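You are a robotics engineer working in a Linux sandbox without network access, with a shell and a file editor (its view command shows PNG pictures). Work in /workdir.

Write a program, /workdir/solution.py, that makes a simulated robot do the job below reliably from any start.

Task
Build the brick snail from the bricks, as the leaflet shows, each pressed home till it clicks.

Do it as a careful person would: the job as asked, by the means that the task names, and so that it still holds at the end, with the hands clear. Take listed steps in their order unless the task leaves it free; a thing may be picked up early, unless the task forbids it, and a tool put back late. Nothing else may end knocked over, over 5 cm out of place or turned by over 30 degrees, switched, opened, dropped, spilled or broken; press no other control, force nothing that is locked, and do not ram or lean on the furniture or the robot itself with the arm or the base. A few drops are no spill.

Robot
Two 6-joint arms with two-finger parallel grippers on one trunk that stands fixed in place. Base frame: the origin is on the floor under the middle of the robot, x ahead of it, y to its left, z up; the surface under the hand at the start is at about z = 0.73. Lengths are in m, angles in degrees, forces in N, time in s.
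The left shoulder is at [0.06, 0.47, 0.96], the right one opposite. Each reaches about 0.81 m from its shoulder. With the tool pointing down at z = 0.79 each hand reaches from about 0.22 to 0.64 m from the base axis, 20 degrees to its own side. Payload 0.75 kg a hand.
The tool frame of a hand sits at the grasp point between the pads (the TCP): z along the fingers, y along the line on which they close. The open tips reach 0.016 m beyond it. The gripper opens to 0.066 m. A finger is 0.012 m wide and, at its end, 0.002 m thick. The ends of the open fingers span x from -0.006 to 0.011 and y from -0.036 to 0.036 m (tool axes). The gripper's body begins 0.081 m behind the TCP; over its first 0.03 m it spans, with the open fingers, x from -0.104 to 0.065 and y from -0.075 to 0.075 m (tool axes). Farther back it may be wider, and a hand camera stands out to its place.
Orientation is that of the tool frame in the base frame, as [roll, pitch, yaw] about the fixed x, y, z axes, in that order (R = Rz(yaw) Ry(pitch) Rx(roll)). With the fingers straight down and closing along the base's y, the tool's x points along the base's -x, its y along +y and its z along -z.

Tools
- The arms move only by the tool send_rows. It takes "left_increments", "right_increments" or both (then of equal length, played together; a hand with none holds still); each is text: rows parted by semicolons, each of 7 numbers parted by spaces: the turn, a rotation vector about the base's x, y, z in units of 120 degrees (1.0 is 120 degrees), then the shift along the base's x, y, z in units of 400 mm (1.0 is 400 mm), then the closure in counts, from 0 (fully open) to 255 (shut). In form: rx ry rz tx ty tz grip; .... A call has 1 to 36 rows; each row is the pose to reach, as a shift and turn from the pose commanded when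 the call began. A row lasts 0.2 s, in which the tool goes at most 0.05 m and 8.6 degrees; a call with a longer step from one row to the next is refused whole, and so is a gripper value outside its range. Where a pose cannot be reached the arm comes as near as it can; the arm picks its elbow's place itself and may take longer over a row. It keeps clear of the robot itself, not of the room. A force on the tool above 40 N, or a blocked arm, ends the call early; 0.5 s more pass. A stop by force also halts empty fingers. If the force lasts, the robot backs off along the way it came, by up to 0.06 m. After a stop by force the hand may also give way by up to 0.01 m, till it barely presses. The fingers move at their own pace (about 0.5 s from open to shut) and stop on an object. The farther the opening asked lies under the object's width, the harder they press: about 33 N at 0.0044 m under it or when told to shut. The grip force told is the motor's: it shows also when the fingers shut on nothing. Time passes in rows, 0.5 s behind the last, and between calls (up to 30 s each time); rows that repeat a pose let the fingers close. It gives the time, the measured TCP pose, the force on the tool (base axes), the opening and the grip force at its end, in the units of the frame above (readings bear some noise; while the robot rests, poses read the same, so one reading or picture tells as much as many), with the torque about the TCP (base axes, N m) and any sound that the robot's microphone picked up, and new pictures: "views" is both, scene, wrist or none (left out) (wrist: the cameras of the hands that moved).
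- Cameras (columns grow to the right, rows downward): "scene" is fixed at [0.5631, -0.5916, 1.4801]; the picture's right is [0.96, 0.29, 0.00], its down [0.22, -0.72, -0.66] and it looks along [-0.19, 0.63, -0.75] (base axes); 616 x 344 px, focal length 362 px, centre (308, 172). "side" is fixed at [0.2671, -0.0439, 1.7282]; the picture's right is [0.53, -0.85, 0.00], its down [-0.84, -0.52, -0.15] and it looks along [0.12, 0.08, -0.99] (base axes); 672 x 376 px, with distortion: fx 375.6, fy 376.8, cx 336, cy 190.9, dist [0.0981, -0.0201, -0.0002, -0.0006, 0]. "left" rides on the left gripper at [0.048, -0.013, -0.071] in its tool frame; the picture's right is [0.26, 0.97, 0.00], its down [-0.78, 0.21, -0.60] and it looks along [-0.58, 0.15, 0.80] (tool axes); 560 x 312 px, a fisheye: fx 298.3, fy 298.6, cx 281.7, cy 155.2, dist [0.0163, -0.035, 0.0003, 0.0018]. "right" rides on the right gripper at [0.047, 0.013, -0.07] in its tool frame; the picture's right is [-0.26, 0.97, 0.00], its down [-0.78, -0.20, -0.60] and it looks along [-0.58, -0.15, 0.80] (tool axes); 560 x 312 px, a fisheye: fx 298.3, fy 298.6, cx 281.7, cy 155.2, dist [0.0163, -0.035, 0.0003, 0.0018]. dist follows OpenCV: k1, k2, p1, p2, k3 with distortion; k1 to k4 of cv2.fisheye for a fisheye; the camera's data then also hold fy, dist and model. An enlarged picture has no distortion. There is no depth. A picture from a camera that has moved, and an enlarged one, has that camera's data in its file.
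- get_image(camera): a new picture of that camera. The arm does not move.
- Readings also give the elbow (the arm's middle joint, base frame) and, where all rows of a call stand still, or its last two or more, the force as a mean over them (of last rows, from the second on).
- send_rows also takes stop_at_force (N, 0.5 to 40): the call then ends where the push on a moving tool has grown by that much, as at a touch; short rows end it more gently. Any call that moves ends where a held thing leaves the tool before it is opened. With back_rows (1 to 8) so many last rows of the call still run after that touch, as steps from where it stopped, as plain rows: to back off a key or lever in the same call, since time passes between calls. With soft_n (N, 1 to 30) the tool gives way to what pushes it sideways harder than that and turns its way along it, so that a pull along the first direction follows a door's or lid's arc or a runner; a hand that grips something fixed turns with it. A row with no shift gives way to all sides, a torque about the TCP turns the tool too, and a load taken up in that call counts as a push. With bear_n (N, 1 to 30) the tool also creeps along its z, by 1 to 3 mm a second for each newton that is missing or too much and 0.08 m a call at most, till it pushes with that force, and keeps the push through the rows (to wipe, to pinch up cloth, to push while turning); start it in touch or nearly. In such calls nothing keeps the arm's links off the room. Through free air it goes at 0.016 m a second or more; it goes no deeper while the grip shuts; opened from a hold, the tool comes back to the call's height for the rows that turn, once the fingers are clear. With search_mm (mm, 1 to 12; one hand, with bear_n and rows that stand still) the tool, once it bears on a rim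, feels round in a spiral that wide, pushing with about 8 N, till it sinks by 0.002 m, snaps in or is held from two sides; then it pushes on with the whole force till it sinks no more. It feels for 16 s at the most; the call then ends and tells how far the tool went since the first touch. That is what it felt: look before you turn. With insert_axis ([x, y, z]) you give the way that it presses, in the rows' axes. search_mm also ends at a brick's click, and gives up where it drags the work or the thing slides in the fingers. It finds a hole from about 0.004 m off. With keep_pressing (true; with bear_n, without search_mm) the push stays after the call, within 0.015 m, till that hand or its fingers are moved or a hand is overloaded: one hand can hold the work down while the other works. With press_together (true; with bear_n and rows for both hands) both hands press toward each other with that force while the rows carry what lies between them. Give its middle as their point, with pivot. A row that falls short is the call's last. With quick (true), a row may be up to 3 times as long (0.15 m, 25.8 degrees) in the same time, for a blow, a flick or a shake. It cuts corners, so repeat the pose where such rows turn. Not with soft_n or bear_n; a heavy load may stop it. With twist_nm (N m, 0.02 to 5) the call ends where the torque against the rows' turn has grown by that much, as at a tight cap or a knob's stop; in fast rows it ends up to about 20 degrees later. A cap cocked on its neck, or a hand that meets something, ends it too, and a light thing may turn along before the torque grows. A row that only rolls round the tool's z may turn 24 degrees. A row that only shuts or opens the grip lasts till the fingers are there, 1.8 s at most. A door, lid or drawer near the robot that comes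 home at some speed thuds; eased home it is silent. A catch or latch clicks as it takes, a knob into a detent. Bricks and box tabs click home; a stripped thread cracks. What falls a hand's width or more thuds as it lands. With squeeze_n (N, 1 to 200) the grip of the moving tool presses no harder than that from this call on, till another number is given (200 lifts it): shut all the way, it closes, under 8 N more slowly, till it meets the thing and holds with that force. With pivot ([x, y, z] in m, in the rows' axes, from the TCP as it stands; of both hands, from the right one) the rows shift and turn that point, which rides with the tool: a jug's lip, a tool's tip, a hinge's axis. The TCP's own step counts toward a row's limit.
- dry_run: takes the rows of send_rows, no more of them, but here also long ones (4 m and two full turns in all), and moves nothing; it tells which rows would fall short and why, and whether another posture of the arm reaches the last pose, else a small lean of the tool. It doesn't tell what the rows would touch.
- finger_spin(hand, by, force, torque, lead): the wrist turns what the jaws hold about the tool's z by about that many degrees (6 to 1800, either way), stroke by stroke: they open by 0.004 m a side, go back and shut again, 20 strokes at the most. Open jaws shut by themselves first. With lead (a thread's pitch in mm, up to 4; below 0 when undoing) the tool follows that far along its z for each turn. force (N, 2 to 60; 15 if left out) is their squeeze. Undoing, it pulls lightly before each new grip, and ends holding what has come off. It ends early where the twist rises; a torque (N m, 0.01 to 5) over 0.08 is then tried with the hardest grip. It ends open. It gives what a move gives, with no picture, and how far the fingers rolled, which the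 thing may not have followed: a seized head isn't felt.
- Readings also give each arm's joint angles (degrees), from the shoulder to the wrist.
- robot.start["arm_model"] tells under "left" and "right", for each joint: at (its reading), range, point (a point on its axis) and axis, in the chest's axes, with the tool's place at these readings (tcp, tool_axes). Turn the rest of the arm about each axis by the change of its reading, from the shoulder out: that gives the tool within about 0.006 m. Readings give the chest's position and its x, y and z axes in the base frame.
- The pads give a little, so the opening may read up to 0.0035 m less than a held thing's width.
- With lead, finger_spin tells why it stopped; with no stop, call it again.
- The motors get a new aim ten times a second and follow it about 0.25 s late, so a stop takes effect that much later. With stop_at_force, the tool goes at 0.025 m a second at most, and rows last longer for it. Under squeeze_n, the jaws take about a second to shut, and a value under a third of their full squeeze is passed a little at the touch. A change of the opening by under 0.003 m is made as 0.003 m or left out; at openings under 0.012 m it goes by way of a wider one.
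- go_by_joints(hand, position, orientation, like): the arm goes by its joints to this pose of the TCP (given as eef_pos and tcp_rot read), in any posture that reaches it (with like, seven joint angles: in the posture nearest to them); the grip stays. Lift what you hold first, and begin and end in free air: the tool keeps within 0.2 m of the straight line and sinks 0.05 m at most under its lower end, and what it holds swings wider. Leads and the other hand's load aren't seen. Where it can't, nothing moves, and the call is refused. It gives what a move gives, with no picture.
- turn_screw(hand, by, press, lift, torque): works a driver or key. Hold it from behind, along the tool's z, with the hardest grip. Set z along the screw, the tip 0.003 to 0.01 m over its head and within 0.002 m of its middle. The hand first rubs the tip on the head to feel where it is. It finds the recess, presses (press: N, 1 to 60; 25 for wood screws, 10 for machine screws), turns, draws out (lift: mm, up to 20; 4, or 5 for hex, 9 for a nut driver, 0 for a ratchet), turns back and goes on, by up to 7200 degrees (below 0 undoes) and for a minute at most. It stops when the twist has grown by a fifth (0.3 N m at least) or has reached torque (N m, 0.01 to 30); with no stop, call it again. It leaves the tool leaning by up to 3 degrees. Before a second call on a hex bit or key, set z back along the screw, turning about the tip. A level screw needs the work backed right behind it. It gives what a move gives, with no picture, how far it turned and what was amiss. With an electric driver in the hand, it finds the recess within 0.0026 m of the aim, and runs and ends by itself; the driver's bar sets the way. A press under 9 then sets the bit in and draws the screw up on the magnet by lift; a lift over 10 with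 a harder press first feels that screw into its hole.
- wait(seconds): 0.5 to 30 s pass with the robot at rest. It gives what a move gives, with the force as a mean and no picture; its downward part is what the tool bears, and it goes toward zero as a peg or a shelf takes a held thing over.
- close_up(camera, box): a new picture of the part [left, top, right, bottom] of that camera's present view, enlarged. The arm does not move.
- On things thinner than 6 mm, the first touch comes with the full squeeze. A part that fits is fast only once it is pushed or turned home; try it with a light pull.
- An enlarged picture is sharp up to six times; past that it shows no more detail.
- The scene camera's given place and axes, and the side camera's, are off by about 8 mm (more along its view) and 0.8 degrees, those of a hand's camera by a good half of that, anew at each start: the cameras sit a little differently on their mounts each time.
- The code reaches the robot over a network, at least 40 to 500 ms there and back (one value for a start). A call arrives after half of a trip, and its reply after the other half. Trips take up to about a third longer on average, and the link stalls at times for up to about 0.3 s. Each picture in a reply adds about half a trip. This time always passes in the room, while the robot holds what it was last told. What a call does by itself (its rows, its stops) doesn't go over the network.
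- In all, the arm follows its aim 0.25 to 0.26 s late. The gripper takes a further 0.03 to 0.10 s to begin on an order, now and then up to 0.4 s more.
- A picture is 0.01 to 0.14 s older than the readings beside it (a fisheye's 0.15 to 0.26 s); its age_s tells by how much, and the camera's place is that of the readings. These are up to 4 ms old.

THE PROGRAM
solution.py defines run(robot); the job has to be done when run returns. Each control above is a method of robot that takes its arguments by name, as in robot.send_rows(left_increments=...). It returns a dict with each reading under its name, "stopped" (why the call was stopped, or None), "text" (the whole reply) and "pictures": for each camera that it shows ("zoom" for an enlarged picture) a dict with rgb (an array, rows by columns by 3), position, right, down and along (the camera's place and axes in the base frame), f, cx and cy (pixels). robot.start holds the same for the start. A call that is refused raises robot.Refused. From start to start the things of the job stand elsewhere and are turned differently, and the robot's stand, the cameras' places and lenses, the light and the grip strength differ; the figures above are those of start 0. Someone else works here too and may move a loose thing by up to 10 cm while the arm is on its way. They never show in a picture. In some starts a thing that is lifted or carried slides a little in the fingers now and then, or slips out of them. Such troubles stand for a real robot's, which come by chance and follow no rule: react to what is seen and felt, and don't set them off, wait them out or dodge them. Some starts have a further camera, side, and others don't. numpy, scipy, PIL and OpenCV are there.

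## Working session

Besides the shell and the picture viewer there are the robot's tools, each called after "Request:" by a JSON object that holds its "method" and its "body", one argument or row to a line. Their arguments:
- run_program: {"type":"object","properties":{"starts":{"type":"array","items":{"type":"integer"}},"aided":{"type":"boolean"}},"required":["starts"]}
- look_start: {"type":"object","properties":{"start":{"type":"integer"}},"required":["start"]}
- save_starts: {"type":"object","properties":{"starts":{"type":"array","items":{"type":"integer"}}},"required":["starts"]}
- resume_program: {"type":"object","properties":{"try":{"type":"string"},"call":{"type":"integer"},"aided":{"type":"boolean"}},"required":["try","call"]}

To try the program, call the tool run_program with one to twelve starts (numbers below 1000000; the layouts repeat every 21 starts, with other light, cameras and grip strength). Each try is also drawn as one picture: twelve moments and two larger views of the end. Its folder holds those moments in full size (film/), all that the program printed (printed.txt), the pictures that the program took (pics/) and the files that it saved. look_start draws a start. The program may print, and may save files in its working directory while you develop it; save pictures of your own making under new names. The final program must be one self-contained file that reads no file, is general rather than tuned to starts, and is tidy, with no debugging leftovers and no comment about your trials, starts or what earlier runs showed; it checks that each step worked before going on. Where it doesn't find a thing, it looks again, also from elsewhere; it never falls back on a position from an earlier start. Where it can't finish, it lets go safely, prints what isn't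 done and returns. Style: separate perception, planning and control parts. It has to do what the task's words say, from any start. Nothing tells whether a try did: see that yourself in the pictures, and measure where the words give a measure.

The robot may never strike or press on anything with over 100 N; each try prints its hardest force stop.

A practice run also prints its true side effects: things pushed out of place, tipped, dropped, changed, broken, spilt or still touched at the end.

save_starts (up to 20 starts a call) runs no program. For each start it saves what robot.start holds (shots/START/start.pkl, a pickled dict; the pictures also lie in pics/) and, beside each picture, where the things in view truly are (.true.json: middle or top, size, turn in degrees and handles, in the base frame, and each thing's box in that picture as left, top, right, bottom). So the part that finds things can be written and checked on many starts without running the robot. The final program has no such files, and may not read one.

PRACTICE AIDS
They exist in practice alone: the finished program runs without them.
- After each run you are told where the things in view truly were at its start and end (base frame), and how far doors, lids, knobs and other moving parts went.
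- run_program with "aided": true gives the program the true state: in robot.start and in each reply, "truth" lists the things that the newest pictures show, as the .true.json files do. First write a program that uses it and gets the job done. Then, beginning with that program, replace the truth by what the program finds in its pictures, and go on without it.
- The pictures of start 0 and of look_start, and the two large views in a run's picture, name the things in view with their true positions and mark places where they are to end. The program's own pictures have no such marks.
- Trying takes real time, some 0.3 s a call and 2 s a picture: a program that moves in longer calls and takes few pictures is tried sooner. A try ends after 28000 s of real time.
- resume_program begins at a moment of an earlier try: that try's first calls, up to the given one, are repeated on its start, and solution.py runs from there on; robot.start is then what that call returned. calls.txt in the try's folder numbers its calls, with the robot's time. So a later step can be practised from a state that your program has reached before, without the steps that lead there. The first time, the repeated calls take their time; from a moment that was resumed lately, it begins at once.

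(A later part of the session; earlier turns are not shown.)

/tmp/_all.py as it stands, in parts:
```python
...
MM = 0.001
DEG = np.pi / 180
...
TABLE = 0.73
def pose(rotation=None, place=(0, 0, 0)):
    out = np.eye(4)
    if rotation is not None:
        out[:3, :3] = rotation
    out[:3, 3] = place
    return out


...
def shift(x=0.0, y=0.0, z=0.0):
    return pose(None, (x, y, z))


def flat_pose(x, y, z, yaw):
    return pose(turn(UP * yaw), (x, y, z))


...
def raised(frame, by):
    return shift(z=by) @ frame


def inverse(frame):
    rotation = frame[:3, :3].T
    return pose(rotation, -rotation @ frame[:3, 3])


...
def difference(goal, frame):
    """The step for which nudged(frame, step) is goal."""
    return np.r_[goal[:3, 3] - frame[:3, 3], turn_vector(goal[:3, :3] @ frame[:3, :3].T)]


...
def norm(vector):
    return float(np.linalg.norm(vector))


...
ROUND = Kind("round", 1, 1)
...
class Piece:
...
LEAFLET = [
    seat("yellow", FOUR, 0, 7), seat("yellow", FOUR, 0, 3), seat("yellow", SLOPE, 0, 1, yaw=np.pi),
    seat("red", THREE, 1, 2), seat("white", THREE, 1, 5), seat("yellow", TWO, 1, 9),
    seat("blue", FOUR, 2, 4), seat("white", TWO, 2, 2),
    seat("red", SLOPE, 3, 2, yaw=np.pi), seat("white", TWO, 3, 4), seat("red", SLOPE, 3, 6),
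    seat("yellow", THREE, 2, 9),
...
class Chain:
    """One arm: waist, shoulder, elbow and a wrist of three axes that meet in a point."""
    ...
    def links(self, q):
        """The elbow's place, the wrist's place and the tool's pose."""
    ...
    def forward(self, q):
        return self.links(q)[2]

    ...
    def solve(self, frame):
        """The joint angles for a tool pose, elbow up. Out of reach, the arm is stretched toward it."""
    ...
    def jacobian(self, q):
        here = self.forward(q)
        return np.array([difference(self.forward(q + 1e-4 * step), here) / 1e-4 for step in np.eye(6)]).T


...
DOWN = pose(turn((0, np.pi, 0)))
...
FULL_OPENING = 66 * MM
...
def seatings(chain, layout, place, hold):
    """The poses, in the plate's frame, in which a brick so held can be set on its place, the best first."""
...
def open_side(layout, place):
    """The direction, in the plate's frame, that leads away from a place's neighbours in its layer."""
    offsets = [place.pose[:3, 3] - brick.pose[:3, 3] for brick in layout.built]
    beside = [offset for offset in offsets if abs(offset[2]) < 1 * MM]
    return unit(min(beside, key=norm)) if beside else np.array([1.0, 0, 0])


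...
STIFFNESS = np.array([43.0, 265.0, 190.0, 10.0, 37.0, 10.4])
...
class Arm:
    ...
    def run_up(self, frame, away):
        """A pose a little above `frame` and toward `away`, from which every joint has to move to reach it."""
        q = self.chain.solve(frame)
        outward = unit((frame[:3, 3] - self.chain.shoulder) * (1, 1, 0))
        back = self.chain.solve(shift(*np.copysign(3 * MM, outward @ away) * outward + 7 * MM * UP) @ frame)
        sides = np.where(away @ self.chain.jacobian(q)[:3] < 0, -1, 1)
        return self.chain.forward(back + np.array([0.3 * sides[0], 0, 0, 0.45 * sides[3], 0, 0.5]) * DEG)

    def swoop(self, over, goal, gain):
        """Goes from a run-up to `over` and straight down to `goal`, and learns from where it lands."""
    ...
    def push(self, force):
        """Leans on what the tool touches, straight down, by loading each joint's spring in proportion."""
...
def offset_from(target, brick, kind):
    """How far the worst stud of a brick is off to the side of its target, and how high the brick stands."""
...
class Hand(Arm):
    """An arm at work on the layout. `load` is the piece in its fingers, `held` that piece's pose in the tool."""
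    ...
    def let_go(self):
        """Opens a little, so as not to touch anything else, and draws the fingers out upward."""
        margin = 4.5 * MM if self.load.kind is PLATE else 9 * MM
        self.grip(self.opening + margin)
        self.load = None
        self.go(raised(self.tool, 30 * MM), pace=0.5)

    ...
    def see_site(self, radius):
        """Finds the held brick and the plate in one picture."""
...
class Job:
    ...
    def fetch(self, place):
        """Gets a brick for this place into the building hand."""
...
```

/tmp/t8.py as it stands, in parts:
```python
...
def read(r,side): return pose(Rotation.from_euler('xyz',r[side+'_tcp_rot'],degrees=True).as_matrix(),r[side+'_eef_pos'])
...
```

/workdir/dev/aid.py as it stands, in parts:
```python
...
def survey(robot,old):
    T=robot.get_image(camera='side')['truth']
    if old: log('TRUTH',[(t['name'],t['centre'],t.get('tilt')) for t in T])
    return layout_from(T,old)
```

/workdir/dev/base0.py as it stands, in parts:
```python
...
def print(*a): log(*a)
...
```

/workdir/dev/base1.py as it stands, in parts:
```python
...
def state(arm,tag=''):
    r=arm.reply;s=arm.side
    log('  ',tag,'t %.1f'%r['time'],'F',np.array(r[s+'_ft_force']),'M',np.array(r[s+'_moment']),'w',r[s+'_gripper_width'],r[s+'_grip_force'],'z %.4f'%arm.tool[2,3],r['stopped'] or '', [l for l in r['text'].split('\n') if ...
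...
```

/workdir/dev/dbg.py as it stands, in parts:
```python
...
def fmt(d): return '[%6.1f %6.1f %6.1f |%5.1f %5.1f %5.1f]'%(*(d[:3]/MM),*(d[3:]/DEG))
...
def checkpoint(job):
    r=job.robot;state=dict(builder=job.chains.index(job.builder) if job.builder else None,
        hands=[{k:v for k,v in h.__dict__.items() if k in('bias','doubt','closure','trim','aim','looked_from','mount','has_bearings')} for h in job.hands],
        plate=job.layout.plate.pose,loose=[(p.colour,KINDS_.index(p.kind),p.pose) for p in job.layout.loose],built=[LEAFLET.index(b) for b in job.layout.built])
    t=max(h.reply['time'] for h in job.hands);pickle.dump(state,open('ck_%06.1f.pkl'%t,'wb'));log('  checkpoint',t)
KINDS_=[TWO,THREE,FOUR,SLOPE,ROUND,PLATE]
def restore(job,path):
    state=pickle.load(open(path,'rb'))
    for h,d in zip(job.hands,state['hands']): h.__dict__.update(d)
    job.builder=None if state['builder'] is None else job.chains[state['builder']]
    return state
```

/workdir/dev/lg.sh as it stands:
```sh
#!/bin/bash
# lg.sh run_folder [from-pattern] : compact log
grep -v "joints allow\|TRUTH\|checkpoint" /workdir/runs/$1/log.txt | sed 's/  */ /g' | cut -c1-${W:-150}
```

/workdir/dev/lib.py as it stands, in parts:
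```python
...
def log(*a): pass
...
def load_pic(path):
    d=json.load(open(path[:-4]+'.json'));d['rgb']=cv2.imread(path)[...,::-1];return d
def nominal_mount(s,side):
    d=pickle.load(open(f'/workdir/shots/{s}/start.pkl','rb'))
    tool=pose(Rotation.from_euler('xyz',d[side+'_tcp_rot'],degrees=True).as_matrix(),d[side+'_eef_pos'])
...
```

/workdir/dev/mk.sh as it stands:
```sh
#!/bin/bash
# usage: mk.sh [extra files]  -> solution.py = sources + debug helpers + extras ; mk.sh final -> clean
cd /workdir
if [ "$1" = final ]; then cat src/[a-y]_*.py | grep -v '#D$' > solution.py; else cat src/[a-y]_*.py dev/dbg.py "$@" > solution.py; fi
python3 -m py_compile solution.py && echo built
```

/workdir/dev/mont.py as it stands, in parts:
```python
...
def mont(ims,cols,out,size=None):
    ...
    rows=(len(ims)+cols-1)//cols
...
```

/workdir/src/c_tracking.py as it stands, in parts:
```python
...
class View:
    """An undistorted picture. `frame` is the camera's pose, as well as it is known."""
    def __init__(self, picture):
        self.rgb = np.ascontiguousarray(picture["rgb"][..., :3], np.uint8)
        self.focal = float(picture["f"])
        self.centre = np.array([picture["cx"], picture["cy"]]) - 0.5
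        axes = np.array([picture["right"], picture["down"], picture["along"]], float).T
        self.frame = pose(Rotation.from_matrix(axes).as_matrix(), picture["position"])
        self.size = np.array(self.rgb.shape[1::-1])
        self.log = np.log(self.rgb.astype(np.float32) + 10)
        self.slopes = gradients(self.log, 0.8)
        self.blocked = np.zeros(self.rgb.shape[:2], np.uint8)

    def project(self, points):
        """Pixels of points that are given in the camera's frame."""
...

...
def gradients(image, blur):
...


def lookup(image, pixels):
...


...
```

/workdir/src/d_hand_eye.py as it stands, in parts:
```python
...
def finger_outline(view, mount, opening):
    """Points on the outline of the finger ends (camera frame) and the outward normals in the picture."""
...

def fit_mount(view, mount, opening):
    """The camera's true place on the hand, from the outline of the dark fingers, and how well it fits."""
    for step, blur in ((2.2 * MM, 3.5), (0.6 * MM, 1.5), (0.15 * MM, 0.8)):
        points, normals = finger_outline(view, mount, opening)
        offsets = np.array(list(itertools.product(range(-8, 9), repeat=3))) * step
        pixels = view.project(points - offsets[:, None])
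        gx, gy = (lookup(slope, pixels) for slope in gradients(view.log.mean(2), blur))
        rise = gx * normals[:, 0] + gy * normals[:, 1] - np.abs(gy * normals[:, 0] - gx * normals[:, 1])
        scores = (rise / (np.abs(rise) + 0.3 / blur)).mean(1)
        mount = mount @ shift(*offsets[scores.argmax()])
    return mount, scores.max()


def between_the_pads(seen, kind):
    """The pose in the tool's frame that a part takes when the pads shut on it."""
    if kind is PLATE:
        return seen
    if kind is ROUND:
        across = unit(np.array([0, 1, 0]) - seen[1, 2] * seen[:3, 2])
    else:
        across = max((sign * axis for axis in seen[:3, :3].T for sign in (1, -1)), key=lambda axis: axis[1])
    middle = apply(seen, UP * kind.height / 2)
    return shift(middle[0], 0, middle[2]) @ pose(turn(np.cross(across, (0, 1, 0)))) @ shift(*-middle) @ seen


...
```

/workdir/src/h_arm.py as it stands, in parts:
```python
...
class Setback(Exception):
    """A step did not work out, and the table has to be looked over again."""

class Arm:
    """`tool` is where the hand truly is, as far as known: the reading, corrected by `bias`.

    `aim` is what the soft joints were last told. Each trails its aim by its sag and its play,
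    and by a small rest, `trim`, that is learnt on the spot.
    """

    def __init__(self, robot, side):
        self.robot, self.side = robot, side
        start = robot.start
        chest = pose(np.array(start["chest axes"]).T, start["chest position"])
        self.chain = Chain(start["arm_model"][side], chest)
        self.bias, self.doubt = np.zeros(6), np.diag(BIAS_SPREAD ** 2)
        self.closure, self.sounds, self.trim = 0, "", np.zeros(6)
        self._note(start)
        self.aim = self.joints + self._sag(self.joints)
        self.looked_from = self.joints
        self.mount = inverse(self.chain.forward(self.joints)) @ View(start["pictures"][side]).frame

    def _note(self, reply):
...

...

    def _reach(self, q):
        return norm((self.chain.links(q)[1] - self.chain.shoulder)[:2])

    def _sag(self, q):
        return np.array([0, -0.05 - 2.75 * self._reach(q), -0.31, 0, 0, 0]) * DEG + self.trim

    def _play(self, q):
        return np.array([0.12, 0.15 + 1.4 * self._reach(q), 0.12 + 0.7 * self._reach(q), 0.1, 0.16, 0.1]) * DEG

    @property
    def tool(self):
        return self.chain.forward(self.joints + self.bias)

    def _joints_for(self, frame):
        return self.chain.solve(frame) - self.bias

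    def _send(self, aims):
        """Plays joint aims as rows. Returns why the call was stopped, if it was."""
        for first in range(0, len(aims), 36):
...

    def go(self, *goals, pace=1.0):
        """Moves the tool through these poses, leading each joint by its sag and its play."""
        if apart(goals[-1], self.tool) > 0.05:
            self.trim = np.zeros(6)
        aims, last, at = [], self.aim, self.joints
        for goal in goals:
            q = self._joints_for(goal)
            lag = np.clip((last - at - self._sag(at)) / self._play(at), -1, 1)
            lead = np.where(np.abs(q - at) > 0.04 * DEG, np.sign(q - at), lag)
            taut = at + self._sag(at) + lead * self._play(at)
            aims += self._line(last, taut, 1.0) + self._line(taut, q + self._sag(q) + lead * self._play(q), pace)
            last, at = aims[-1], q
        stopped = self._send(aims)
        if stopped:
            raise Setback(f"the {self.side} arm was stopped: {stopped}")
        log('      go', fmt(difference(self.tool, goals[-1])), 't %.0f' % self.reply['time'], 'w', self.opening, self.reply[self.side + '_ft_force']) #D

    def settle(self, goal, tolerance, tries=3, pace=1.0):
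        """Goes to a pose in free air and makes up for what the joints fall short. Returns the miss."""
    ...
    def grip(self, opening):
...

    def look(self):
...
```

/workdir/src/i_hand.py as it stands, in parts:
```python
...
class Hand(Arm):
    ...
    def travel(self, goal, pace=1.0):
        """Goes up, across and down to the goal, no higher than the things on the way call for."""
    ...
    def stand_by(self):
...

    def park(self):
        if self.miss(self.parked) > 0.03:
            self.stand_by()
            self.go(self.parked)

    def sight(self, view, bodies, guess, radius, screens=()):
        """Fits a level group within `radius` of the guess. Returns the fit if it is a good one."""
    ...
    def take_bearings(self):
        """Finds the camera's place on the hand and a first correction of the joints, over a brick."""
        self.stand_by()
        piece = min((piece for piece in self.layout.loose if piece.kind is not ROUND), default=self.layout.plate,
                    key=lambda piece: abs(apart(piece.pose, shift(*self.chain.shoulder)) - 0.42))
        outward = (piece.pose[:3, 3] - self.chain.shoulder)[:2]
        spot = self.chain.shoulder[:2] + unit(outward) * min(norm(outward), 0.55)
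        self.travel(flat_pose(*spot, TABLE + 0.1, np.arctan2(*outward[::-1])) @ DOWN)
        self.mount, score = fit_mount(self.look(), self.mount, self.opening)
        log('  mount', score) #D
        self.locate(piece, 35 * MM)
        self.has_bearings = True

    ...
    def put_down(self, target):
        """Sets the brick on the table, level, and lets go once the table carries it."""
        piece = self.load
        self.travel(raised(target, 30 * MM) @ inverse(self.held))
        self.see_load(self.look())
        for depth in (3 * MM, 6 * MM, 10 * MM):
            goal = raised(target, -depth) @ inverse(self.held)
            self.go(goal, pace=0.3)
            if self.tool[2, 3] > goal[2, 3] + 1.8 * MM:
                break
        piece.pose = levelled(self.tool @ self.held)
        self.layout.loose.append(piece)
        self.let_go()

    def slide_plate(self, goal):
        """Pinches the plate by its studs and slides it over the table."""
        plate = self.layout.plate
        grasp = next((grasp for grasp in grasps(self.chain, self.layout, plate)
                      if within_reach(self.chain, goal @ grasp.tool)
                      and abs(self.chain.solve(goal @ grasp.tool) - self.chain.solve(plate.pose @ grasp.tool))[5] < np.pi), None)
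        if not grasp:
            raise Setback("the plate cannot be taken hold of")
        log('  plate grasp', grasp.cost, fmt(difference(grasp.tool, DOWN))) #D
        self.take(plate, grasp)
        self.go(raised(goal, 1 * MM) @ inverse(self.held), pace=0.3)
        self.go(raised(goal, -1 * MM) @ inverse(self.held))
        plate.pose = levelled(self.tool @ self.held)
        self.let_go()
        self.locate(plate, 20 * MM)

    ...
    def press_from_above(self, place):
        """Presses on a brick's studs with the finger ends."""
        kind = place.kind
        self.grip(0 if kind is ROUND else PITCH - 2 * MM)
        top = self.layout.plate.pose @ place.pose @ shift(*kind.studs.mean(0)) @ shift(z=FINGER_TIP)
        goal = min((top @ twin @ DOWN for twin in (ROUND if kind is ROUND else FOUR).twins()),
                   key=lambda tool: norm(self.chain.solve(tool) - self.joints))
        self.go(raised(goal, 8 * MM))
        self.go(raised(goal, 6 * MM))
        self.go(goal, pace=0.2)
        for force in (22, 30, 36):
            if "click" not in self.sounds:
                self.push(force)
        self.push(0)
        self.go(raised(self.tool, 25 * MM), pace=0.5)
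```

View /tmp/m.png

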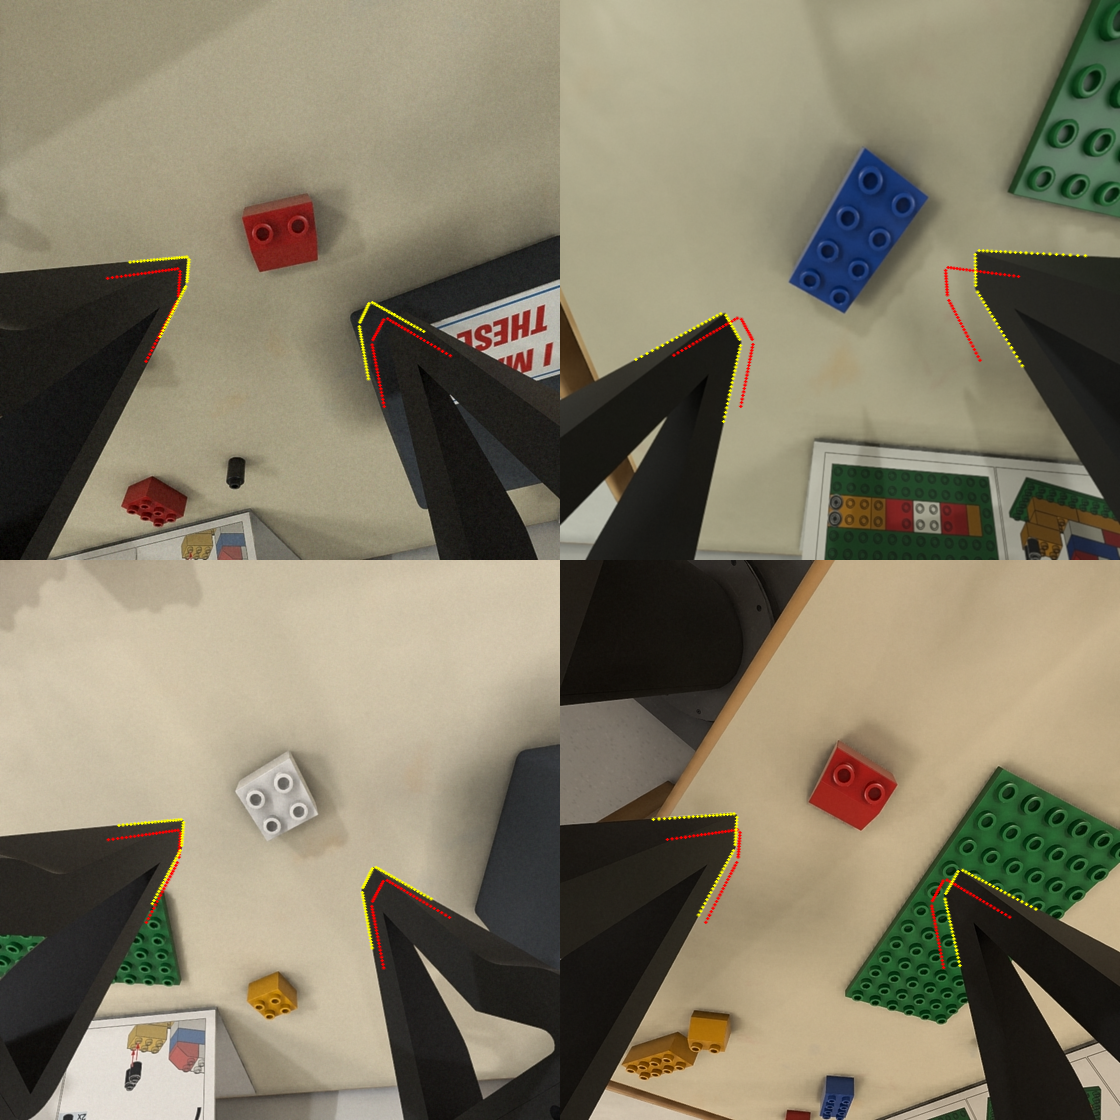

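```bash
cd /workdir && python3 - <<'E'
p='src/c_tracking.py';s=open(p).read()
s=s.replace('''        self.slopes = gradients(self.log, 0.8)
''','''        level = cv2.GaussianBlur(self.rgb.astype(np.float32), (0, 0), 4) + 10
        self.slopes = [slope / level for slope in gradients(self.rgb.astype(np.float32), 0.8)]
''')
open(p,'w').write(s)

p='src/d_hand_eye.py';s=open(p).read()
a=s.index('def fit_mount');b=s.index('def between_the_pads')
s=s[:a]+'''def fit_mount(views, mount, opening):
    """The camera's true place on the hand, from the outline of the dark fingers, and how well the worse one fits.

    Of views from several places the brightest pixels are taken, so that dark things behind drop out.
    """
    view = views[0]
    grey = np.max([other.rgb.mean(2) for other in views], axis=0).astype(np.float32)
    grey /= np.median(grey[:len(grey) // 2])
    for step, blur in ((2.5 * MM, 3.5), (0.6 * MM, 1.5), (0.15 * MM, 0.8)):
        points, normals = finger_outline(view, mount, opening)
        offsets = np.array(list(itertools.product(range(-9, 10), repeat=3))) * step
        pixels = view.project(points - offsets[:, None])
        gx, gy = (lookup(slope, pixels) for slope in gradients(grey, blur))
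        rise = gx * normals[:, 0] + gy * normals[:, 1] - np.abs(gy * normals[:, 0] - gx * normals[:, 1])
        scores = rise / (np.abs(rise) + 0.1 / blur)
        best = scores.mean(1).argmax()
        mount = mount @ shift(*offsets[best])
    return mount, min(half.mean() for half in np.array_split(scores[best], 2))


'''+s[b:]
open(p,'w').write(s)

p='src/h_arm.py';s=open(p).read()
a=s.index('    def _reach(');b=s.index('    @property\n    def tool')
s=s[:a]+s[b:]
s=s.replace('self._sag(','self.give.sag(').replace('self._play(','self.give.play(').replace('self.trim','self.give.trim')
s=s.replace('''        self.closure, self.sounds, self.give.trim = 0, "", np.zeros(6)
''','''        self.give = Give(self.chain)
        self.closure, self.sounds = 0, ""
''')
s=s.replace('''    `aim` is what the soft joints were last told. Each trails its aim by its sag and its play,
    and by a small rest, `trim`, that is learnt on the spot.
''','''    `aim` is what the soft joints were last told.
''')
s=s.replace('''class Arm:''','''class Give:
    """How far soft joints trail their aims: by their sag, by the play that friction leaves, and by a local trim."""

    def __init__(self, chain):
        self.chain, self.trim = chain, np.zeros(6)
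        self.terms = np.tile([0.0, 1.0], (6, 1))
        self.doubt = np.tile(np.diag([0.25 * DEG, 0.5]) ** 2, (6, 1, 1))

    def _usual(self, q):
        reach = norm((self.chain.links(q)[1] - self.chain.shoulder)[:2])
        return DEG * np.array([[0, -0.05 - 2.75 * reach, -0.31, 0, 0, 0],
                               [0.12, 0.15 + 1.4 * reach, 0.12 + 0.7 * reach, 0.1, 0.16, 0.1]])

    def sag(self, q):
        return self._usual(q)[0] + self.terms[:, 0] + self.trim

    def play(self, q):
        return self._usual(q)[1] * np.maximum(self.terms[:, 1], 0.3)

    def learn(self, aim, q, directions):
        """Takes in where the joints came to rest after a move through free air."""
        sag, play = self._usual(q)
        for k in np.flatnonzero(directions):
            row, doubt = np.array([1, directions[k] * play[k]]), self.doubt[k]
            gain = doubt @ row / (row @ doubt @ row + (0.25 * DEG) ** 2)
            self.terms[k] += gain * np.clip(aim[k] - q[k] - sag[k] - row @ self.terms[k], -0.8 * DEG, 0.8 * DEG)
            self.doubt[k] = doubt - np.outer(gain, row @ doubt) + np.diag([0.02 * DEG, 0.02]) ** 2

    def correct(self, shortfall, gain):
        self.trim = self.trim + gain * np.clip(shortfall, -0.6 * DEG, 0.6 * DEG)


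class Arm:''')
s=s.replace('def go(self, *goals, pace=1.0):','def go(self, *goals, pace=1.0, into_touch=False):')
s=s.replace('''            last, at = aims[-1], q
''','''            last, at, directions = aims[-1], q, lead * (np.abs(q - at) > 0.5 * DEG)
''')
s=s.replace('''            raise Setback(f"the {self.side} arm was stopped: {stopped}")
''','''            raise Setback(f"the {self.side} arm was stopped: {stopped}")
        if not into_touch:
            self.give.learn(self.aim, self.joints, directions)
''')
s=s.replace('''            self.give.trim = self.give.trim + 0.6 * np.clip(self._joints_for(goal) - self.joints, -0.6 * DEG, 0.6 * DEG)
''','''            self.give.correct(self._joints_for(goal) - self.joints, 0.6)
''')
s=s.replace('''        self.give.trim = self.give.trim + gain * np.clip(end - self.joints, -0.6 * DEG, 0.6 * DEG) * (1, 0, 1, 1, 1, 1)
''','''        self.give.correct((end - self.joints) * (1, 0, 1, 1, 1, 1), gain)
''')
open(p,'w').write(s)

p='src/i_hand.py';s=open(p).read()
s=s.replace('self.go(goal, pace=0.3)\n            if self.tool[2, 3] >','self.go(goal, pace=0.3, into_touch=True)\n            if self.tool[2, 3] >')
s=s.replace('''inverse(self.held), pace=0.3)
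        self.go(raised(goal, -1 * MM) @ inverse(self.held))''','''inverse(self.held), pace=0.3, into_touch=True)
        self.go(raised(goal, -1 * MM) @ inverse(self.held), into_touch=True)''')
s=s.replace('self.go(goal, pace=0.2)','self.go(goal, pace=0.2, into_touch=True)')
s=s.replace('''        self.stand_by()
        piece = min(''','''        self.stand_by()
        self.grip(FULL_OPENING)
        views = [self.look()]
        piece = min(''')
s=s.replace('''        self.travel(flat_pose(*spot, TABLE + 0.1, np.arctan2(*outward[::-1])) @ DOWN)
        self.mount, score = fit_mount(self.look(), self.mount, self.opening)
        log('  mount', score) #D
''','''        for yaw in (25, -25, 0):
            self.travel(flat_pose(*spot, TABLE + 0.1, np.arctan2(*outward[::-1]) + yaw * DEG) @ DOWN)
            views.append(self.look())
        self.mount, score = fit_mount(views, self.mount, self.opening)
        log('  mount', score, self.mount[:3, 3]) #D
''')
open(p,'w').write(s)
E
python3 - <<'E'
p='/workdir/dev/dbg.py';s=open(p).read()
s=s.replace("'trim','aim','looked_from','mount','has_bearings')} for h in job.hands],","'aim','looked_from','mount','has_bearings')} for h in job.hands],gives=[(h.give.terms,h.give.doubt) for h in job.hands],")
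s=s.replace("log('  checkpoint',t)","log('  checkpoint',t,*[h.give.terms[:,1] for h in job.hands],*[h.give.terms[:,0]/DEG for h in job.hands])")
s=s[:s.index('def restore')]+'''def restore(robot,start_no,path):
    now=robot.start
    class R:
        start=pickle.load(open(f'/workdir/shots/{start_no%21}/start.pkl','rb'))
    job=Job(R);job.robot=robot;state=pickle.load(open(path,'rb'))
    for k,(h,d) in enumerate(zip(job.hands,state['hands'])):
        d.pop('trim',None);h.__dict__.update(d);h.robot=robot;h._note(now)
        if 'gives' in state: h.give.terms,h.give.doubt=state['gives'][k]
    job.builder=None if state['builder'] is None else job.chains[state['builder']]
    L=survey(robot,None);L.plate.pose=state['plate'];L.built=[LEAFLET[k] for k in state['built']]
    L.loose=[Piece(c,KINDS_[k],p) for c,k,p in state['loose']];job.layout=L
    for h in job.hands: h.layout=L
    return job
'''
open(p,'w').write(s)
E
cat > /tmp/m1.py <<'E'
exec(open('/workdir/dev/lib.py').read())
for run,s,side,n in(('019',13,'left',['054']),('019',13,'right',['011']),('019',3,'left',['011']),('019',12,'left',['011'])):
    vs=[View(load_pic(f'/workdir/runs/{run}_start{s}/pics/{k}_zoom.png')) for k in n];m0=nominal_mount(s,side);t=time.time();m,sc=fit_mount(vs,m0,.066)
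    print(s,side,sc,(m-m0)[:3,3]/MM,time.time()-t)
E
python3 /tmp/m1.py; ls runs/019_start12/*.pkl runs/019_start3/*.pkl; grep " 181\.\| 180\.\| 179\." runs/019_start12/calls.txt
```

```text
13 left 0.04273472881475118 [  2.402   0.829 -14.89 ] 0.16302227973937988
13 right 0.6201280342588817 [-9.148 -3.898 13.994] 0.11062502861022949
3 left 0.5787048642676041 [ 0.573  1.348 -9.181] 0.10930275917053223
12 left 0.17845322109872108 [-6.891 -0.13   4.983] 0.11473822593688965
runs/019_start12/ck_0011.6.pkl
runs/019_start12/ck_0051.1.pkl
runs/019_start12/ck_0144.2.pkl
runs/019_start12/ck_0181.2.pkl
runs/019_start12/ck_0236.9.pkl
runs/019_start3/ck_0012.5.pkl
runs/019_start3/ck_0088.3.pkl
runs/019_start3/ck_0164.8.pkl
runs/019_start3/ck_0206.3.pkl
136 180.0 s send_rows
137 181.2 s send_rows
```

```bash
cd /workdir && cat > dev/e_round2.py <<'E'
LEAFLET[:]=[LEAFLET[k] for k in (0,5,11,12,13)]
def tr(robot): 
    T=robot.get_image(camera='side')['truth'];log('   TRUE',[(t['name'][:18],t['centre'],t.get('tilt')) for t in T if t['centre'][2]>.76 and 'stick' not in t['name'] or 'plate' in t['name']])
def run(robot):
    job=restore(robot,12,'/workdir/runs/019_start12/ck_0181.2.pkl');layout=job.layout
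    for place in LEAFLET[3:]:
        self=job.fetch(place);kind=ROUND
        target, away = seatings(self.chain, layout, place, inverse(self.held))[0], layout.plate.pose[:3, :3] @ open_side(layout, place)
        def tool_at(height): return layout.plate.pose @ raised(target, height) @ inverse(self.held)
        def offset(tag):
            log('    REL',tag, fmt(difference(inverse(layout.plate.pose) @ self.tool @ self.held, target)))
            return offset_from(layout.plate.pose @ target, self.tool @ self.held, kind)
        self.travel(raised(self.run_up(tool_at(6.5 * MM), away), 27 * MM));self.see_site(28 * MM)
        lift=[];self.sounds=''
        for k in range(14):
            d=shift(*[(2.5*MM,0),(-2.5*MM,0),(0,2.5*MM),(0,-2.5*MM)][k]) if k<4 and place is LEAFLET[3] else np.eye(4)
            self.go(*lift, self.run_up(d@tool_at(6.5 * MM), away), pace=0.4);self.see_site(6 * MM)
            self.swoop(d@tool_at(6.5 * MM), d@tool_at(2.5 * MM), .4);offset('read')
            self.see_site(5*MM);side,h=offset('seen')
            if side<1.2*MM:
                for f in (2,3,4,5):
                    if self.sounds: break
                    self.push(f);offset('read');self.see_site(5*MM);offset('seen')
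                tr(robot)
            if self.sounds: break
            lift = [raised(self.tool, 6 * MM)]
        self.let_go();layout.built.append(place);tr(robot)
    log(self.give.terms)
E
dev/mk.sh dev/aid.py dev/e_round2.py
```

```text
built
```

Request:
{"method": "resume_program", "body": {
  "try": "019_start12",
  "call": 137,
  "aided": true
}}

```text
start 12: the program crashed; ended at 271 s after 69 calls; force stops 0; side effects: none; picture: runs/020_start12/film.png
truly, at the start (base frame, m): green base plate middle [0.401, 0.106, 0.735], turned -69.0 degrees; yellow two-by-two sloped brick middle [0.336, -0.122, 0.742], turned 124.0 degrees; yellow two-by-four brick middle [0.363, 0.335, 0.742], turned 91.0 degrees; yellow two-by-four brick middle [0.324, -0.196, 0.742], turned -109.0 degrees; red two-by-three brick middle [0.264, 0.286, 0.742], turned -26.0 degrees; white two-by-three brick middle [0.647, -0.234, 0.742], turned -59.0 degrees; yellow two-by-two brick middle [0.281, 0.355, 0.742], turned -135.0 degrees; white two-by-two brick middle [0.543, 0.056, 0.742], turned 102.0 degrees; blue two-by-four brick middle [0.513, -0.14, 0.742], turned 126.0 degrees; red two-by-two sloped brick middle [0.531, -0.237, 0.742], turned -58.0 degrees; white two-by-two brick middle [0.27, -0.273, 0.742], turned -70.0 degrees; red two-by-two sloped brick middle [0.276, 0.12, 0.742], turned -75.0 degrees; yellow two-by-three brick middle [0.511, 0.27, 0.742], turned 22.0 degrees; black round brick middle [0.575, 0.186, 0.742], turned 137.0 degrees; black round brick middle [0.426, 0.322, 0.742], turned 4.0 degrees; sticker middle [0.431, 0.475, 0.805], turned -90.0 degrees
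truly, at the end (base frame, m): green base plate middle [0.395, 0.128, 0.735], turned -65.0 degrees; yellow two-by-two sloped brick middle [0.336, -0.122, 0.742], turned 124.0 degrees; yellow two-by-four brick middle [0.374, 0.171, 0.748], turned 115.0 degrees; yellow two-by-four brick middle [0.324, -0.196, 0.742], turned -109.0 degrees; red two-by-three brick middle [0.264, 0.286, 0.742], turned -26.0 degrees; white two-by-three brick middle [0.647, -0.234, 0.742], turned -59.0 degrees; yellow two-by-two brick middle [0.367, 0.186, 0.767], turned -155.0 degrees; white two-by-two brick middle [0.543, 0.056, 0.742], turned 102.0 degrees; blue two-by-four brick middle [0.513, -0.14, 0.742], turned 126.0 degrees; red two-by-two sloped brick middle [0.531, -0.237, 0.742], turned -58.0 degrees; white two-by-two brick middle [0.27, -0.273, 0.742], turned -70.0 degrees; red two-by-two sloped brick middle [0.276, 0.12, 0.742], turned -75.0 degrees; yellow two-by-three brick middle [0.364, 0.193, 0.787], turned -65.0 degrees; black round brick middle [0.575, 0.186, 0.742], turned 137.0 degrees; black round brick middle [0.364, 0.211, 0.806], turned 50.0 degrees; brick snail leaflet middle [0.708, 0.036, 0.863], turned -90.0 degrees
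truly, parts that move: gift box right front ear turns from 90 (shut) to 0 (open) degrees: -0 at the start, -0 to -0 on the way, -0 at the end
Traceback (most recent call last):
  File "solution.py", line 1483, in run
    self=job.fetch(place);kind=ROUND
  File "solution.py", line 1370, in fetch
    self.relay(piece)
    ~~~~~~~~~~^^^^^^^
  File "solution.py", line 1333, in relay
    hand.pick_up(piece, grasp)
    ~~~~~~~~~~~~^^^^^^^^^^^^^^
  File "solution.py", line 1172, in pick_up
    self.take(piece, grasp)
    ~~~~~~~~~^^^^^^^^^^^^^^
  File "solution.py", line 1164, in take
    raise Setback(f"the fingers do not get down to the {piece}")
<run_path>.Setback: the fingers do not get down to the black round
```

```bash
cd /workdir && W=260 dev/lg.sh 020_start12 | grep -v "pic \|sight plate"
```

```text
PICK black round [0.426 0.322] 0.01 0.0316
 go [ 2.6 1.0 1.0 | 0.2 0.1 0.3] t 185 w 0.0316 [1.3, -0.3, 2.1]
 sight round 1 rise 0 0.73 0.78 n76 [ -1.6 -1.8 0.8 | -0.1 -0.0 0.3]
 go [ 1.7 -0.4 0.5 | 0.2 0.1 0.2] t 187 w 0.0316 [0.7, 0.0, 2.1]
 sight round 1 rise 0 0.63 0.69 n77 [ 0.6 -0.1 0.1 | -0.1 -0.1 3.5]
 go [ 0.6 -0.1 -1.3 | 0.3 0.2 -0.0] t 188 w 0.0316 [1.2, 0.1, 2.0]
 go [ -0.1 0.3 -1.5 | 0.3 0.1 0.0] t 189 w 0.0316 [0.6, -1.4, 1.2]
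 shut 0.0146 20.9
 go [ 1.2 0.2 -3.5 | -0.0 0.1 -0.1] t 192 w 0.0146 [0.7, -0.6, -3.9]
 held 0.61 n51 [ -0.5 0.2 -1.3 | 0.1 1.0 -0.0]
 go [ 2.4 -2.9 2.5 | -0.8 -0.6 -0.4] t 196 w 0.0146 [-1.5, 1.2, -2.0]
 held 0.58 n51 [ -0.2 0.1 0.5 | -0.0 0.5 0.0]
 go [ -1.4 0.4 -1.3 | -0.4 0.2 0.2] t 198 w 0.0146 [1.2, -0.4, 1.9]
 held 0.60 n51 [ 0.0 -0.0 -0.0 | 0.1 0.1 -0.0]
 REL read [ -3.5 -4.1 3.9 | -0.2 0.4 0.2]
 held 0.56 n51 [ -0.2 -0.2 0.2 | 0.6 -0.2 -0.1]
 REL seen [ -3.5 -3.9 2.9 | -0.3 1.1 0.3]
 go [ -0.7 2.8 -3.3 | 0.2 0.5 -0.2] t 204 w 0.0146 [4.3, -4.1, -2.9]
 held 0.62 n51 [ 0.1 0.3 -0.0 | -0.7 0.3 0.0]
 REL read [ 4.6 1.6 2.7 | 0.0 -0.3 0.3]
 held 0.59 n51 [ 0.1 -0.0 -0.2 | 0.1 -0.2 0.0]
 REL seen [ 4.8 2.1 2.8 | -0.2 -0.2 0.2]
 go [ 0.9 -2.3 0.3 | -0.2 -0.0 -0.2] t 209 w 0.0146 [-0.9, 0.5, -4.3]
 held 0.61 n51 [ -0.1 0.1 0.3 | -0.2 0.3 0.0]
 REL read [ 2.0 -0.3 2.2 | 0.1 0.1 -0.1]
 held 0.59 n51 [ 0.1 -0.1 -0.3 | 0.2 -0.2 -0.0]
 REL seen [ 1.8 0.3 2.7 | -0.0 0.4 -0.1]
 go [ 0.2 -1.0 0.8 | -0.1 -0.4 0.0] t 214 w 0.0146 [-0.1, 1.1, -3.4]
 held 0.62 n51 [ -0.0 0.0 0.2 | -0.0 0.4 -0.0]
 REL read [ -5.2 0.2 4.0 | -0.2 0.3 -0.1]
 held 0.59 n51 [ -0.1 -0.1 -0.1 | 0.3 -0.4 -0.0]
 REL seen [ -5.4 0.6 4.1 | -0.6 0.5 -0.1]
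 go [ -2.8 2.4 -1.8 | 0.0 0.2 -0.0] t 220 w 0.0146 [3.7, -4.2, -3.1]
 held 0.62 n51 [ 0.1 0.1 -0.1 | -0.2 0.0 0.0]
 REL read [ -2.9 -0.9 4.0 | -0.1 0.6 -0.0]
 held 0.59 n51 [ 0.1 0.2 -0.1 | -0.4 0.1 0.1]
 REL seen [ -2.2 -0.5 4.0 | -0.0 0.1 -0.2]
 go [ -3.9 1.7 -1.8 | 0.4 0.4 -0.4] t 226 w 0.0146 [4.6, -3.2, -2.9]
 held 0.61 n51 [ -0.2 -0.1 0.3 | 0.3 0.2 -0.0]
 REL read [ -3.4 -2.5 5.5 | -0.3 0.9 0.0]
 held 0.57 n51 [ 0.2 0.2 -0.3 | -0.5 -0.1 0.1]
 REL seen [ -2.4 -2.6 5.3 | -0.4 0.4 -0.1]
 go [ -4.0 2.1 -3.1 | 0.7 0.5 -0.2] t 232 w 0.0146 [4.1, -3.5, -2.7]
 held 0.62 n51 [ -0.2 -0.1 0.2 | 0.4 -0.0 -0.0]
 REL read [ -1.8 0.5 3.5 | -0.1 0.0 -0.0]
 held 0.58 n51 [ 0.1 0.1 -0.1 | -0.2 -0.0 0.0]
 REL seen [ -1.2 0.5 3.4 | -0.2 -0.2 -0.1]
 go [ -3.5 3.2 -2.6 | 0.6 0.7 0.0] t 238 w 0.0146 [3.9, -3.7, -2.8]
 held 0.62 n51 [ -0.2 -0.0 0.2 | 0.1 0.0 -0.0]
 REL read [ -0.0 1.2 2.3 | 0.2 -0.2 -0.1]
 held 0.59 n51 [ 0.1 -0.1 -0.2 | 0.2 -0.3 0.0]
 REL seen [ 0.6 1.4 2.7 | -0.0 0.1 -0.1]
 go [ -2.2 3.3 -2.7 | 0.4 0.5 -0.2] t 243 w 0.0146 [5.5, -4.4, -2.8]
 held 0.61 n51 [ -0.1 0.1 0.1 | -0.2 -0.0 -0.0]
 REL read [ 0.7 -0.5 2.7 | 0.1 0.0 -0.3]
 held 0.60 n51 [ 0.1 -0.1 -0.1 | 0.1 0.2 -0.0]
 REL seen [ 0.9 -0.6 3.0 | 0.2 0.1 -0.3]
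 push 2 [2.6, -1.5, 5.5] xyz [364.353 210.936 822.028] w 0.0146
 REL read [ 2.9 0.5 1.5 | 0.3 -0.1 -0.3]
 held 0.60 n51 [ 0.0 0.0 -0.0 | -0.0 0.1 -0.0]
 REL seen [ 0.5 -0.7 1.2 | 0.4 -0.2 -0.9]
 push 3 [2.5, -3.1, 5.7] xyz [361.795 212.985 819.218] w 0.0146
 REL read [ 3.8 0.8 -1.4 | 0.6 -0.7 -0.8]
 held 0.58 n51 [ -0.0 0.0 0.0 | -0.1 0.1 -0.0]
 REL seen [ 0.5 -0.7 -1.2 | 0.7 -0.7 -1.0]
 SOUND heard: click
 push 4 [1.6, -1.0, 8.7] xyz [361.82 213.13 819.177] w 0.0146
 REL read [ 1.0 -0.7 -1.4 | 0.7 -0.7 -0.9]
 held 0.58 n51 [ -0.0 -0.0 0.0 | 0.1 0.0 0.0]
 REL seen [ 0.5 -0.7 -1.3 | 0.7 -0.7 -1.0]
 TRUE [('green base plate', [0.395, 0.128, 0.735], 0), ('yellow two-by-two ', [0.367, 0.186, 0.767], 0), ('yellow two-by-thre', [0.364, 0.193, 0.787], 1), ('black round brick', [0.364, 0.211, 0.806], 1)]
 go [ -2.0 1.6 -1.1 | 0.3 0.2 0.0] t 257 w 0.0236 [-0.5, -0.1, -3.4]
 TRUE [('green base plate', [0.395, 0.128, 0.735], 0), ('yellow two-by-two ', [0.367, 0.186, 0.767], 0), ('yellow two-by-thre', [0.364, 0.193, 0.787], 1), ('black round brick', [0.364, 0.211, 0.806], 1)]
RELAY black round [0.575 0.186] left 0.16 0.0316 lean [-0.168 -0.045]
 go [ 1.8 -0.5 -1.2 | 0.2 -0.3 0.2] t 264 w 0.0316 [1.0, -1.1, 2.7]
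 sight round 1 rise 0 0.68 0.82 n77 [ -1.2 -5.1 1.6 | -0.5 0.1 3.8]
 go [ 0.8 -0.4 1.3 | 0.5 -0.5 -0.0] t 265 w 0.0316 [1.3, -0.2, 1.2]
 sight round 1 rise 0 0.63 0.85 n77 [ 0.9 0.5 0.2 | 0.3 0.3 -8.6]
 go [ 4.1 0.5 3.1 | 0.2 -0.6 0.1] t 267 w 0.0316 [-7.4, 4.0, 2.2]
 go [ -0.6 -0.3 -1.1 | 0.2 0.0 -0.1] t 268 w 0.0316 [9.5, -4.7, -2.1]
 go [ -2.0 0.0 -0.5 | 0.4 0.3 -0.1] t 269 w 0.0316 [0.0, 0.4, 1.0]
 go [ 4.9 -3.8 3.7 | -0.6 -0.9 0.2] t 270 w 0.0316 [2.9, -0.9, 1.0]
 go [ -4.1 1.2 -3.3 | 0.4 0.7 0.1] t 271 w 0.0316 [8.5, -5.1, -4.6]
```

```bash
cd /workdir && cat > dev/e_id.py <<'E'
def run(robot):
    arm=Hand(robot,'left');other=Hand(robot,'right');other.go(other.ready)
    rng=np.random.default_rng(2);C=arm.chain;L=[]
    def go(goal,pace):
        last,at=arm.aim,arm.joints;q=C.solve(goal)
        arm.go(goal,pace=pace)
        L.append(dict(at=at,q=q,last=last,aim=arm.aim,j=arm.joints.copy(),pace=pace,w=np.r_[arm.reply['left_ft_force'],arm.reply['left_moment']],terms=arm.give.terms.copy()))
    for k in range(14):
        r=rng.uniform(.33,.57);b=-rng.uniform(20,55)*DEG;roll=rng.uniform(-120,120)*DEG
        g=flat_pose(.06+r*np.cos(b),.47+r*np.sin(b),.87,b+roll)@DOWN
        go(g,1)
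        g=raised(g,-.03);go(g,.5)
        for i in range(6):
            d=rng.normal(size=3)*.004;go(shift(*d)@g,rng.choice([1,.3]))
    pickle.dump((L,C.__dict__),open('log.pkl','wb'));log(arm.give.terms)
E
dev/mk.sh dev/aid.py dev/e_id.py
```

```text
built
```

Request:
{"method": "run_program", "body": {
  "starts": [12,3],
  "aided": true
}}

```text
start 12: the program ran to its end; ended at 172 s after 113 calls; force stops 0; side effects: none; picture: runs/021_start12/film.png
truly, at the start (base frame, m): green base plate middle [0.401, 0.106, 0.735], turned -69.0 degrees; yellow two-by-two sloped brick middle [0.336, -0.122, 0.742], turned 124.0 degrees; yellow two-by-four brick middle [0.363, 0.335, 0.742], turned 91.0 degrees; yellow two-by-four brick middle [0.324, -0.196, 0.742], turned -109.0 degrees; red two-by-three brick middle [0.264, 0.286, 0.742], turned -26.0 degrees; white two-by-three brick middle [0.647, -0.234, 0.742], turned -59.0 degrees; yellow two-by-two brick middle [0.281, 0.355, 0.742], turned -135.0 degrees; white two-by-two brick middle [0.543, 0.056, 0.742], turned 102.0 degrees; blue two-by-four brick middle [0.513, -0.14, 0.742], turned 126.0 degrees; red two-by-two sloped brick middle [0.531, -0.237, 0.742], turned -58.0 degrees; white two-by-two brick middle [0.27, -0.273, 0.742], turned -70.0 degrees; red two-by-two sloped brick middle [0.276, 0.12, 0.742], turned -75.0 degrees; yellow two-by-three brick middle [0.511, 0.27, 0.742], turned 22.0 degrees; black round brick middle [0.575, 0.186, 0.742], turned 137.0 degrees; black round brick middle [0.426, 0.322, 0.742], turned 4.0 degrees; sticker middle [0.431, 0.475, 0.805], turned -90.0 degrees
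truly, at the end (base frame, m): green base plate middle [0.401, 0.106, 0.735], turned -69.0 degrees; yellow two-by-two sloped brick middle [0.336, -0.122, 0.742], turned 124.0 degrees; yellow two-by-four brick middle [0.363, 0.335, 0.742], turned 91.0 degrees; yellow two-by-four brick middle [0.324, -0.196, 0.742], turned -109.0 degrees; red two-by-three brick middle [0.264, 0.286, 0.742], turned -26.0 degrees; white two-by-three brick middle [0.647, -0.234, 0.742], turned -59.0 degrees; yellow two-by-two brick middle [0.281, 0.355, 0.742], turned -135.0 degrees; white two-by-two brick middle [0.543, 0.056, 0.742], turned 102.0 degrees; blue two-by-four brick middle [0.513, -0.14, 0.742], turned 126.0 degrees; red two-by-two sloped brick middle [0.531, -0.237, 0.742], turned -58.0 degrees; white two-by-two brick middle [0.27, -0.273, 0.742], turned -70.0 degrees; red two-by-two sloped brick middle [0.276, 0.12, 0.742], turned -75.0 degrees; yellow two-by-three brick middle [0.511, 0.27, 0.742], turned 22.0 degrees; black round brick middle [0.575, 0.186, 0.742], turned 137.0 degrees; black round brick middle [0.426, 0.322, 0.742], turned 4.0 degrees; brick snail leaflet middle [0.708, 0.036, 0.863], turned -90.0 degrees

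start 3: the program ran to its end; ended at 183 s after 113 calls; force stops 0; side effects: none; picture: runs/021_start3/film.png
truly, at the start (base frame, m): green base plate middle [0.522, 0.095, 0.735], turned -103.0 degrees; yellow two-by-two sloped brick middle [0.446, -0.209, 0.742], turned 150.0 degrees; yellow two-by-four brick middle [0.305, 0.237, 0.742], turned -2.0 degrees; yellow two-by-four brick middle [0.288, -0.066, 0.742], turned -57.0 degrees; red two-by-three brick middle [0.312, 0.176, 0.742], turned -71.0 degrees; white two-by-three brick middle [0.261, -0.212, 0.742], turned 31.0 degrees; yellow two-by-two brick middle [0.612, 0.256, 0.742], turned -157.0 degrees; white two-by-two brick middle [0.443, 0.289, 0.742], turned 110.0 degrees; blue two-by-four brick middle [0.364, -0.168, 0.742], turned -161.0 degrees; red two-by-two sloped brick middle [0.507, -0.285, 0.742], turned 68.0 degrees; white two-by-two brick middle [0.404, -0.066, 0.742], turned -26.0 degrees; red two-by-two sloped brick middle [0.309, 0.293, 0.742], turned -166.0 degrees; yellow two-by-three brick middle [0.4, 0.073, 0.742], turned -169.0 degrees; black round brick middle [0.361, 0.01, 0.742], turned -18.0 degrees; black round brick middle [0.26, 0.317, 0.742], turned 56.0 degrees; sticker middle [0.431, 0.475, 0.805], turned -90.0 degrees
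truly, at the end (base frame, m): green base plate middle [0.522, 0.095, 0.735], turned -103.0 degrees; yellow two-by-two sloped brick middle [0.446, -0.209, 0.742], turned 150.0 degrees; yellow two-by-four brick middle [0.305, 0.237, 0.742], turned -2.0 degrees; yellow two-by-four brick middle [0.288, -0.066, 0.742], turned -57.0 degrees; red two-by-three brick middle [0.312, 0.176, 0.742], turned -71.0 degrees; white two-by-three brick middle [0.261, -0.212, 0.742], turned 31.0 degrees; yellow two-by-two brick middle [0.612, 0.256, 0.742], turned -157.0 degrees; white two-by-two brick middle [0.443, 0.289, 0.742], turned 110.0 degrees; blue two-by-four brick middle [0.364, -0.168, 0.742], turned -161.0 degrees; red two-by-two sloped brick middle [0.507, -0.285, 0.742], turned 68.0 degrees; white two-by-two brick middle [0.404, -0.066, 0.742], turned -26.0 degrees; red two-by-two sloped brick middle [0.309, 0.293, 0.742], turned -166.0 degrees; yellow two-by-three brick middle [0.4, 0.073, 0.742], turned -169.0 degrees; black round brick middle [0.361, 0.01, 0.742], turned -18.0 degrees; black round brick middle [0.26, 0.317, 0.742], turned 56.0 degrees; pot lid middle [0.36, -0.64, 0.741], turned -90.0 degrees
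```

```bash
cd /workdir && cat runs/021_start*/log.txt | grep -A6 '^\[\[' ; cat > /tmp/a21.py <<'E'
exec(open('/workdir/dev/lib.py').read())
def scat(x,y,title,cols,lim=(-1.5,1.5,-1.5,1.5),S=270):
    im=np.full((S,S,3),255,np.uint8);P=lambda a,b:(int((a-lim[0])/(lim[1]-lim[0])*S),int(S-(b-lim[2])/(lim[3]-lim[2])*S))
    for t in np.arange(-3,3,.5): 
        c=(0,0,0) if t==0 else (220,220,220);cv2.line(im,P(t,-9),P(t,9),c);cv2.line(im,P(-9,t),P(9,t),c)
    for a,b,c in zip(x,y,cols): cv2.circle(im,P(np.clip(a,lim[0]+.02,lim[1]-.02),b),2,c,-1)
    cv2.putText(im,title,(3,12),0,.4,(0,0,0));return im
ims=[]
for s in (12,3):
    L,cd=pickle.load(open(f'/workdir/runs/021_start{s}/log.pkl','rb'))
    C=Chain.__new__(Chain);C.__dict__=cd;G=Give(C)
    mv=np.array([l['j']-l['at'] for l in L])/DEG;lag=np.array([l['aim']-l['j']-G._usual(l['j'])[0] for l in L])/DEG
    tau=np.array([-C.jacobian(l['j']).T@l['w']/STIFFNESS for l in L])/DEG
    err=np.array([difference(C.forward(l['j']),C.forward(l['q']))[:3] for l in L])/MM
    print(s,np.sqrt((err[30:]**2).mean(0)),np.sqrt((np.array([l['j']-l['q'] for l in L])[30:]**2).mean(0))/DEG)
    cols=[(0,0,255) if G._usual(l['j'])[1][1]>.8*DEG else (255,0,0) for l in L]
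    for j in(0,1,2,4): ims.append(scat(mv[:,j],lag[:,j],f's{s} j{j} lag vs move',cols))
    for j in(0,1,2,4): ims.append(scat(tau[:,j],lag[:,j],f's{s} j{j} lag vs torque/K',cols))
mont(ims,4,'/tmp/m.png')
E
python3 /tmp/a21.py
```

```text
[[ 0.001  1.184]
 [-0.005  1.045]
 [ 0.004  1.222]
 [-0.     2.776]
 [-0.     1.444]
 [ 0.002  3.229]]
      go [  -2.7   -0.0   -1.1 | -0.3  -0.1  -0.0] t 2 w 0.066 [4.3, 0.6, 1.0]
--
[[-0.002  1.236]
 [-0.005  1.04 ]
 [-0.002  1.142]
 [-0.     3.317]
 [ 0.005  1.322]
 [-0.001  3.47 ]]
12 [0.972 1.19  0.842] [0.228 0.204 0.274 0.351 0.357 0.494]
3 [1.033 1.169 1.071] [0.244 0.213 0.35  0.395 0.455 0.515]
```

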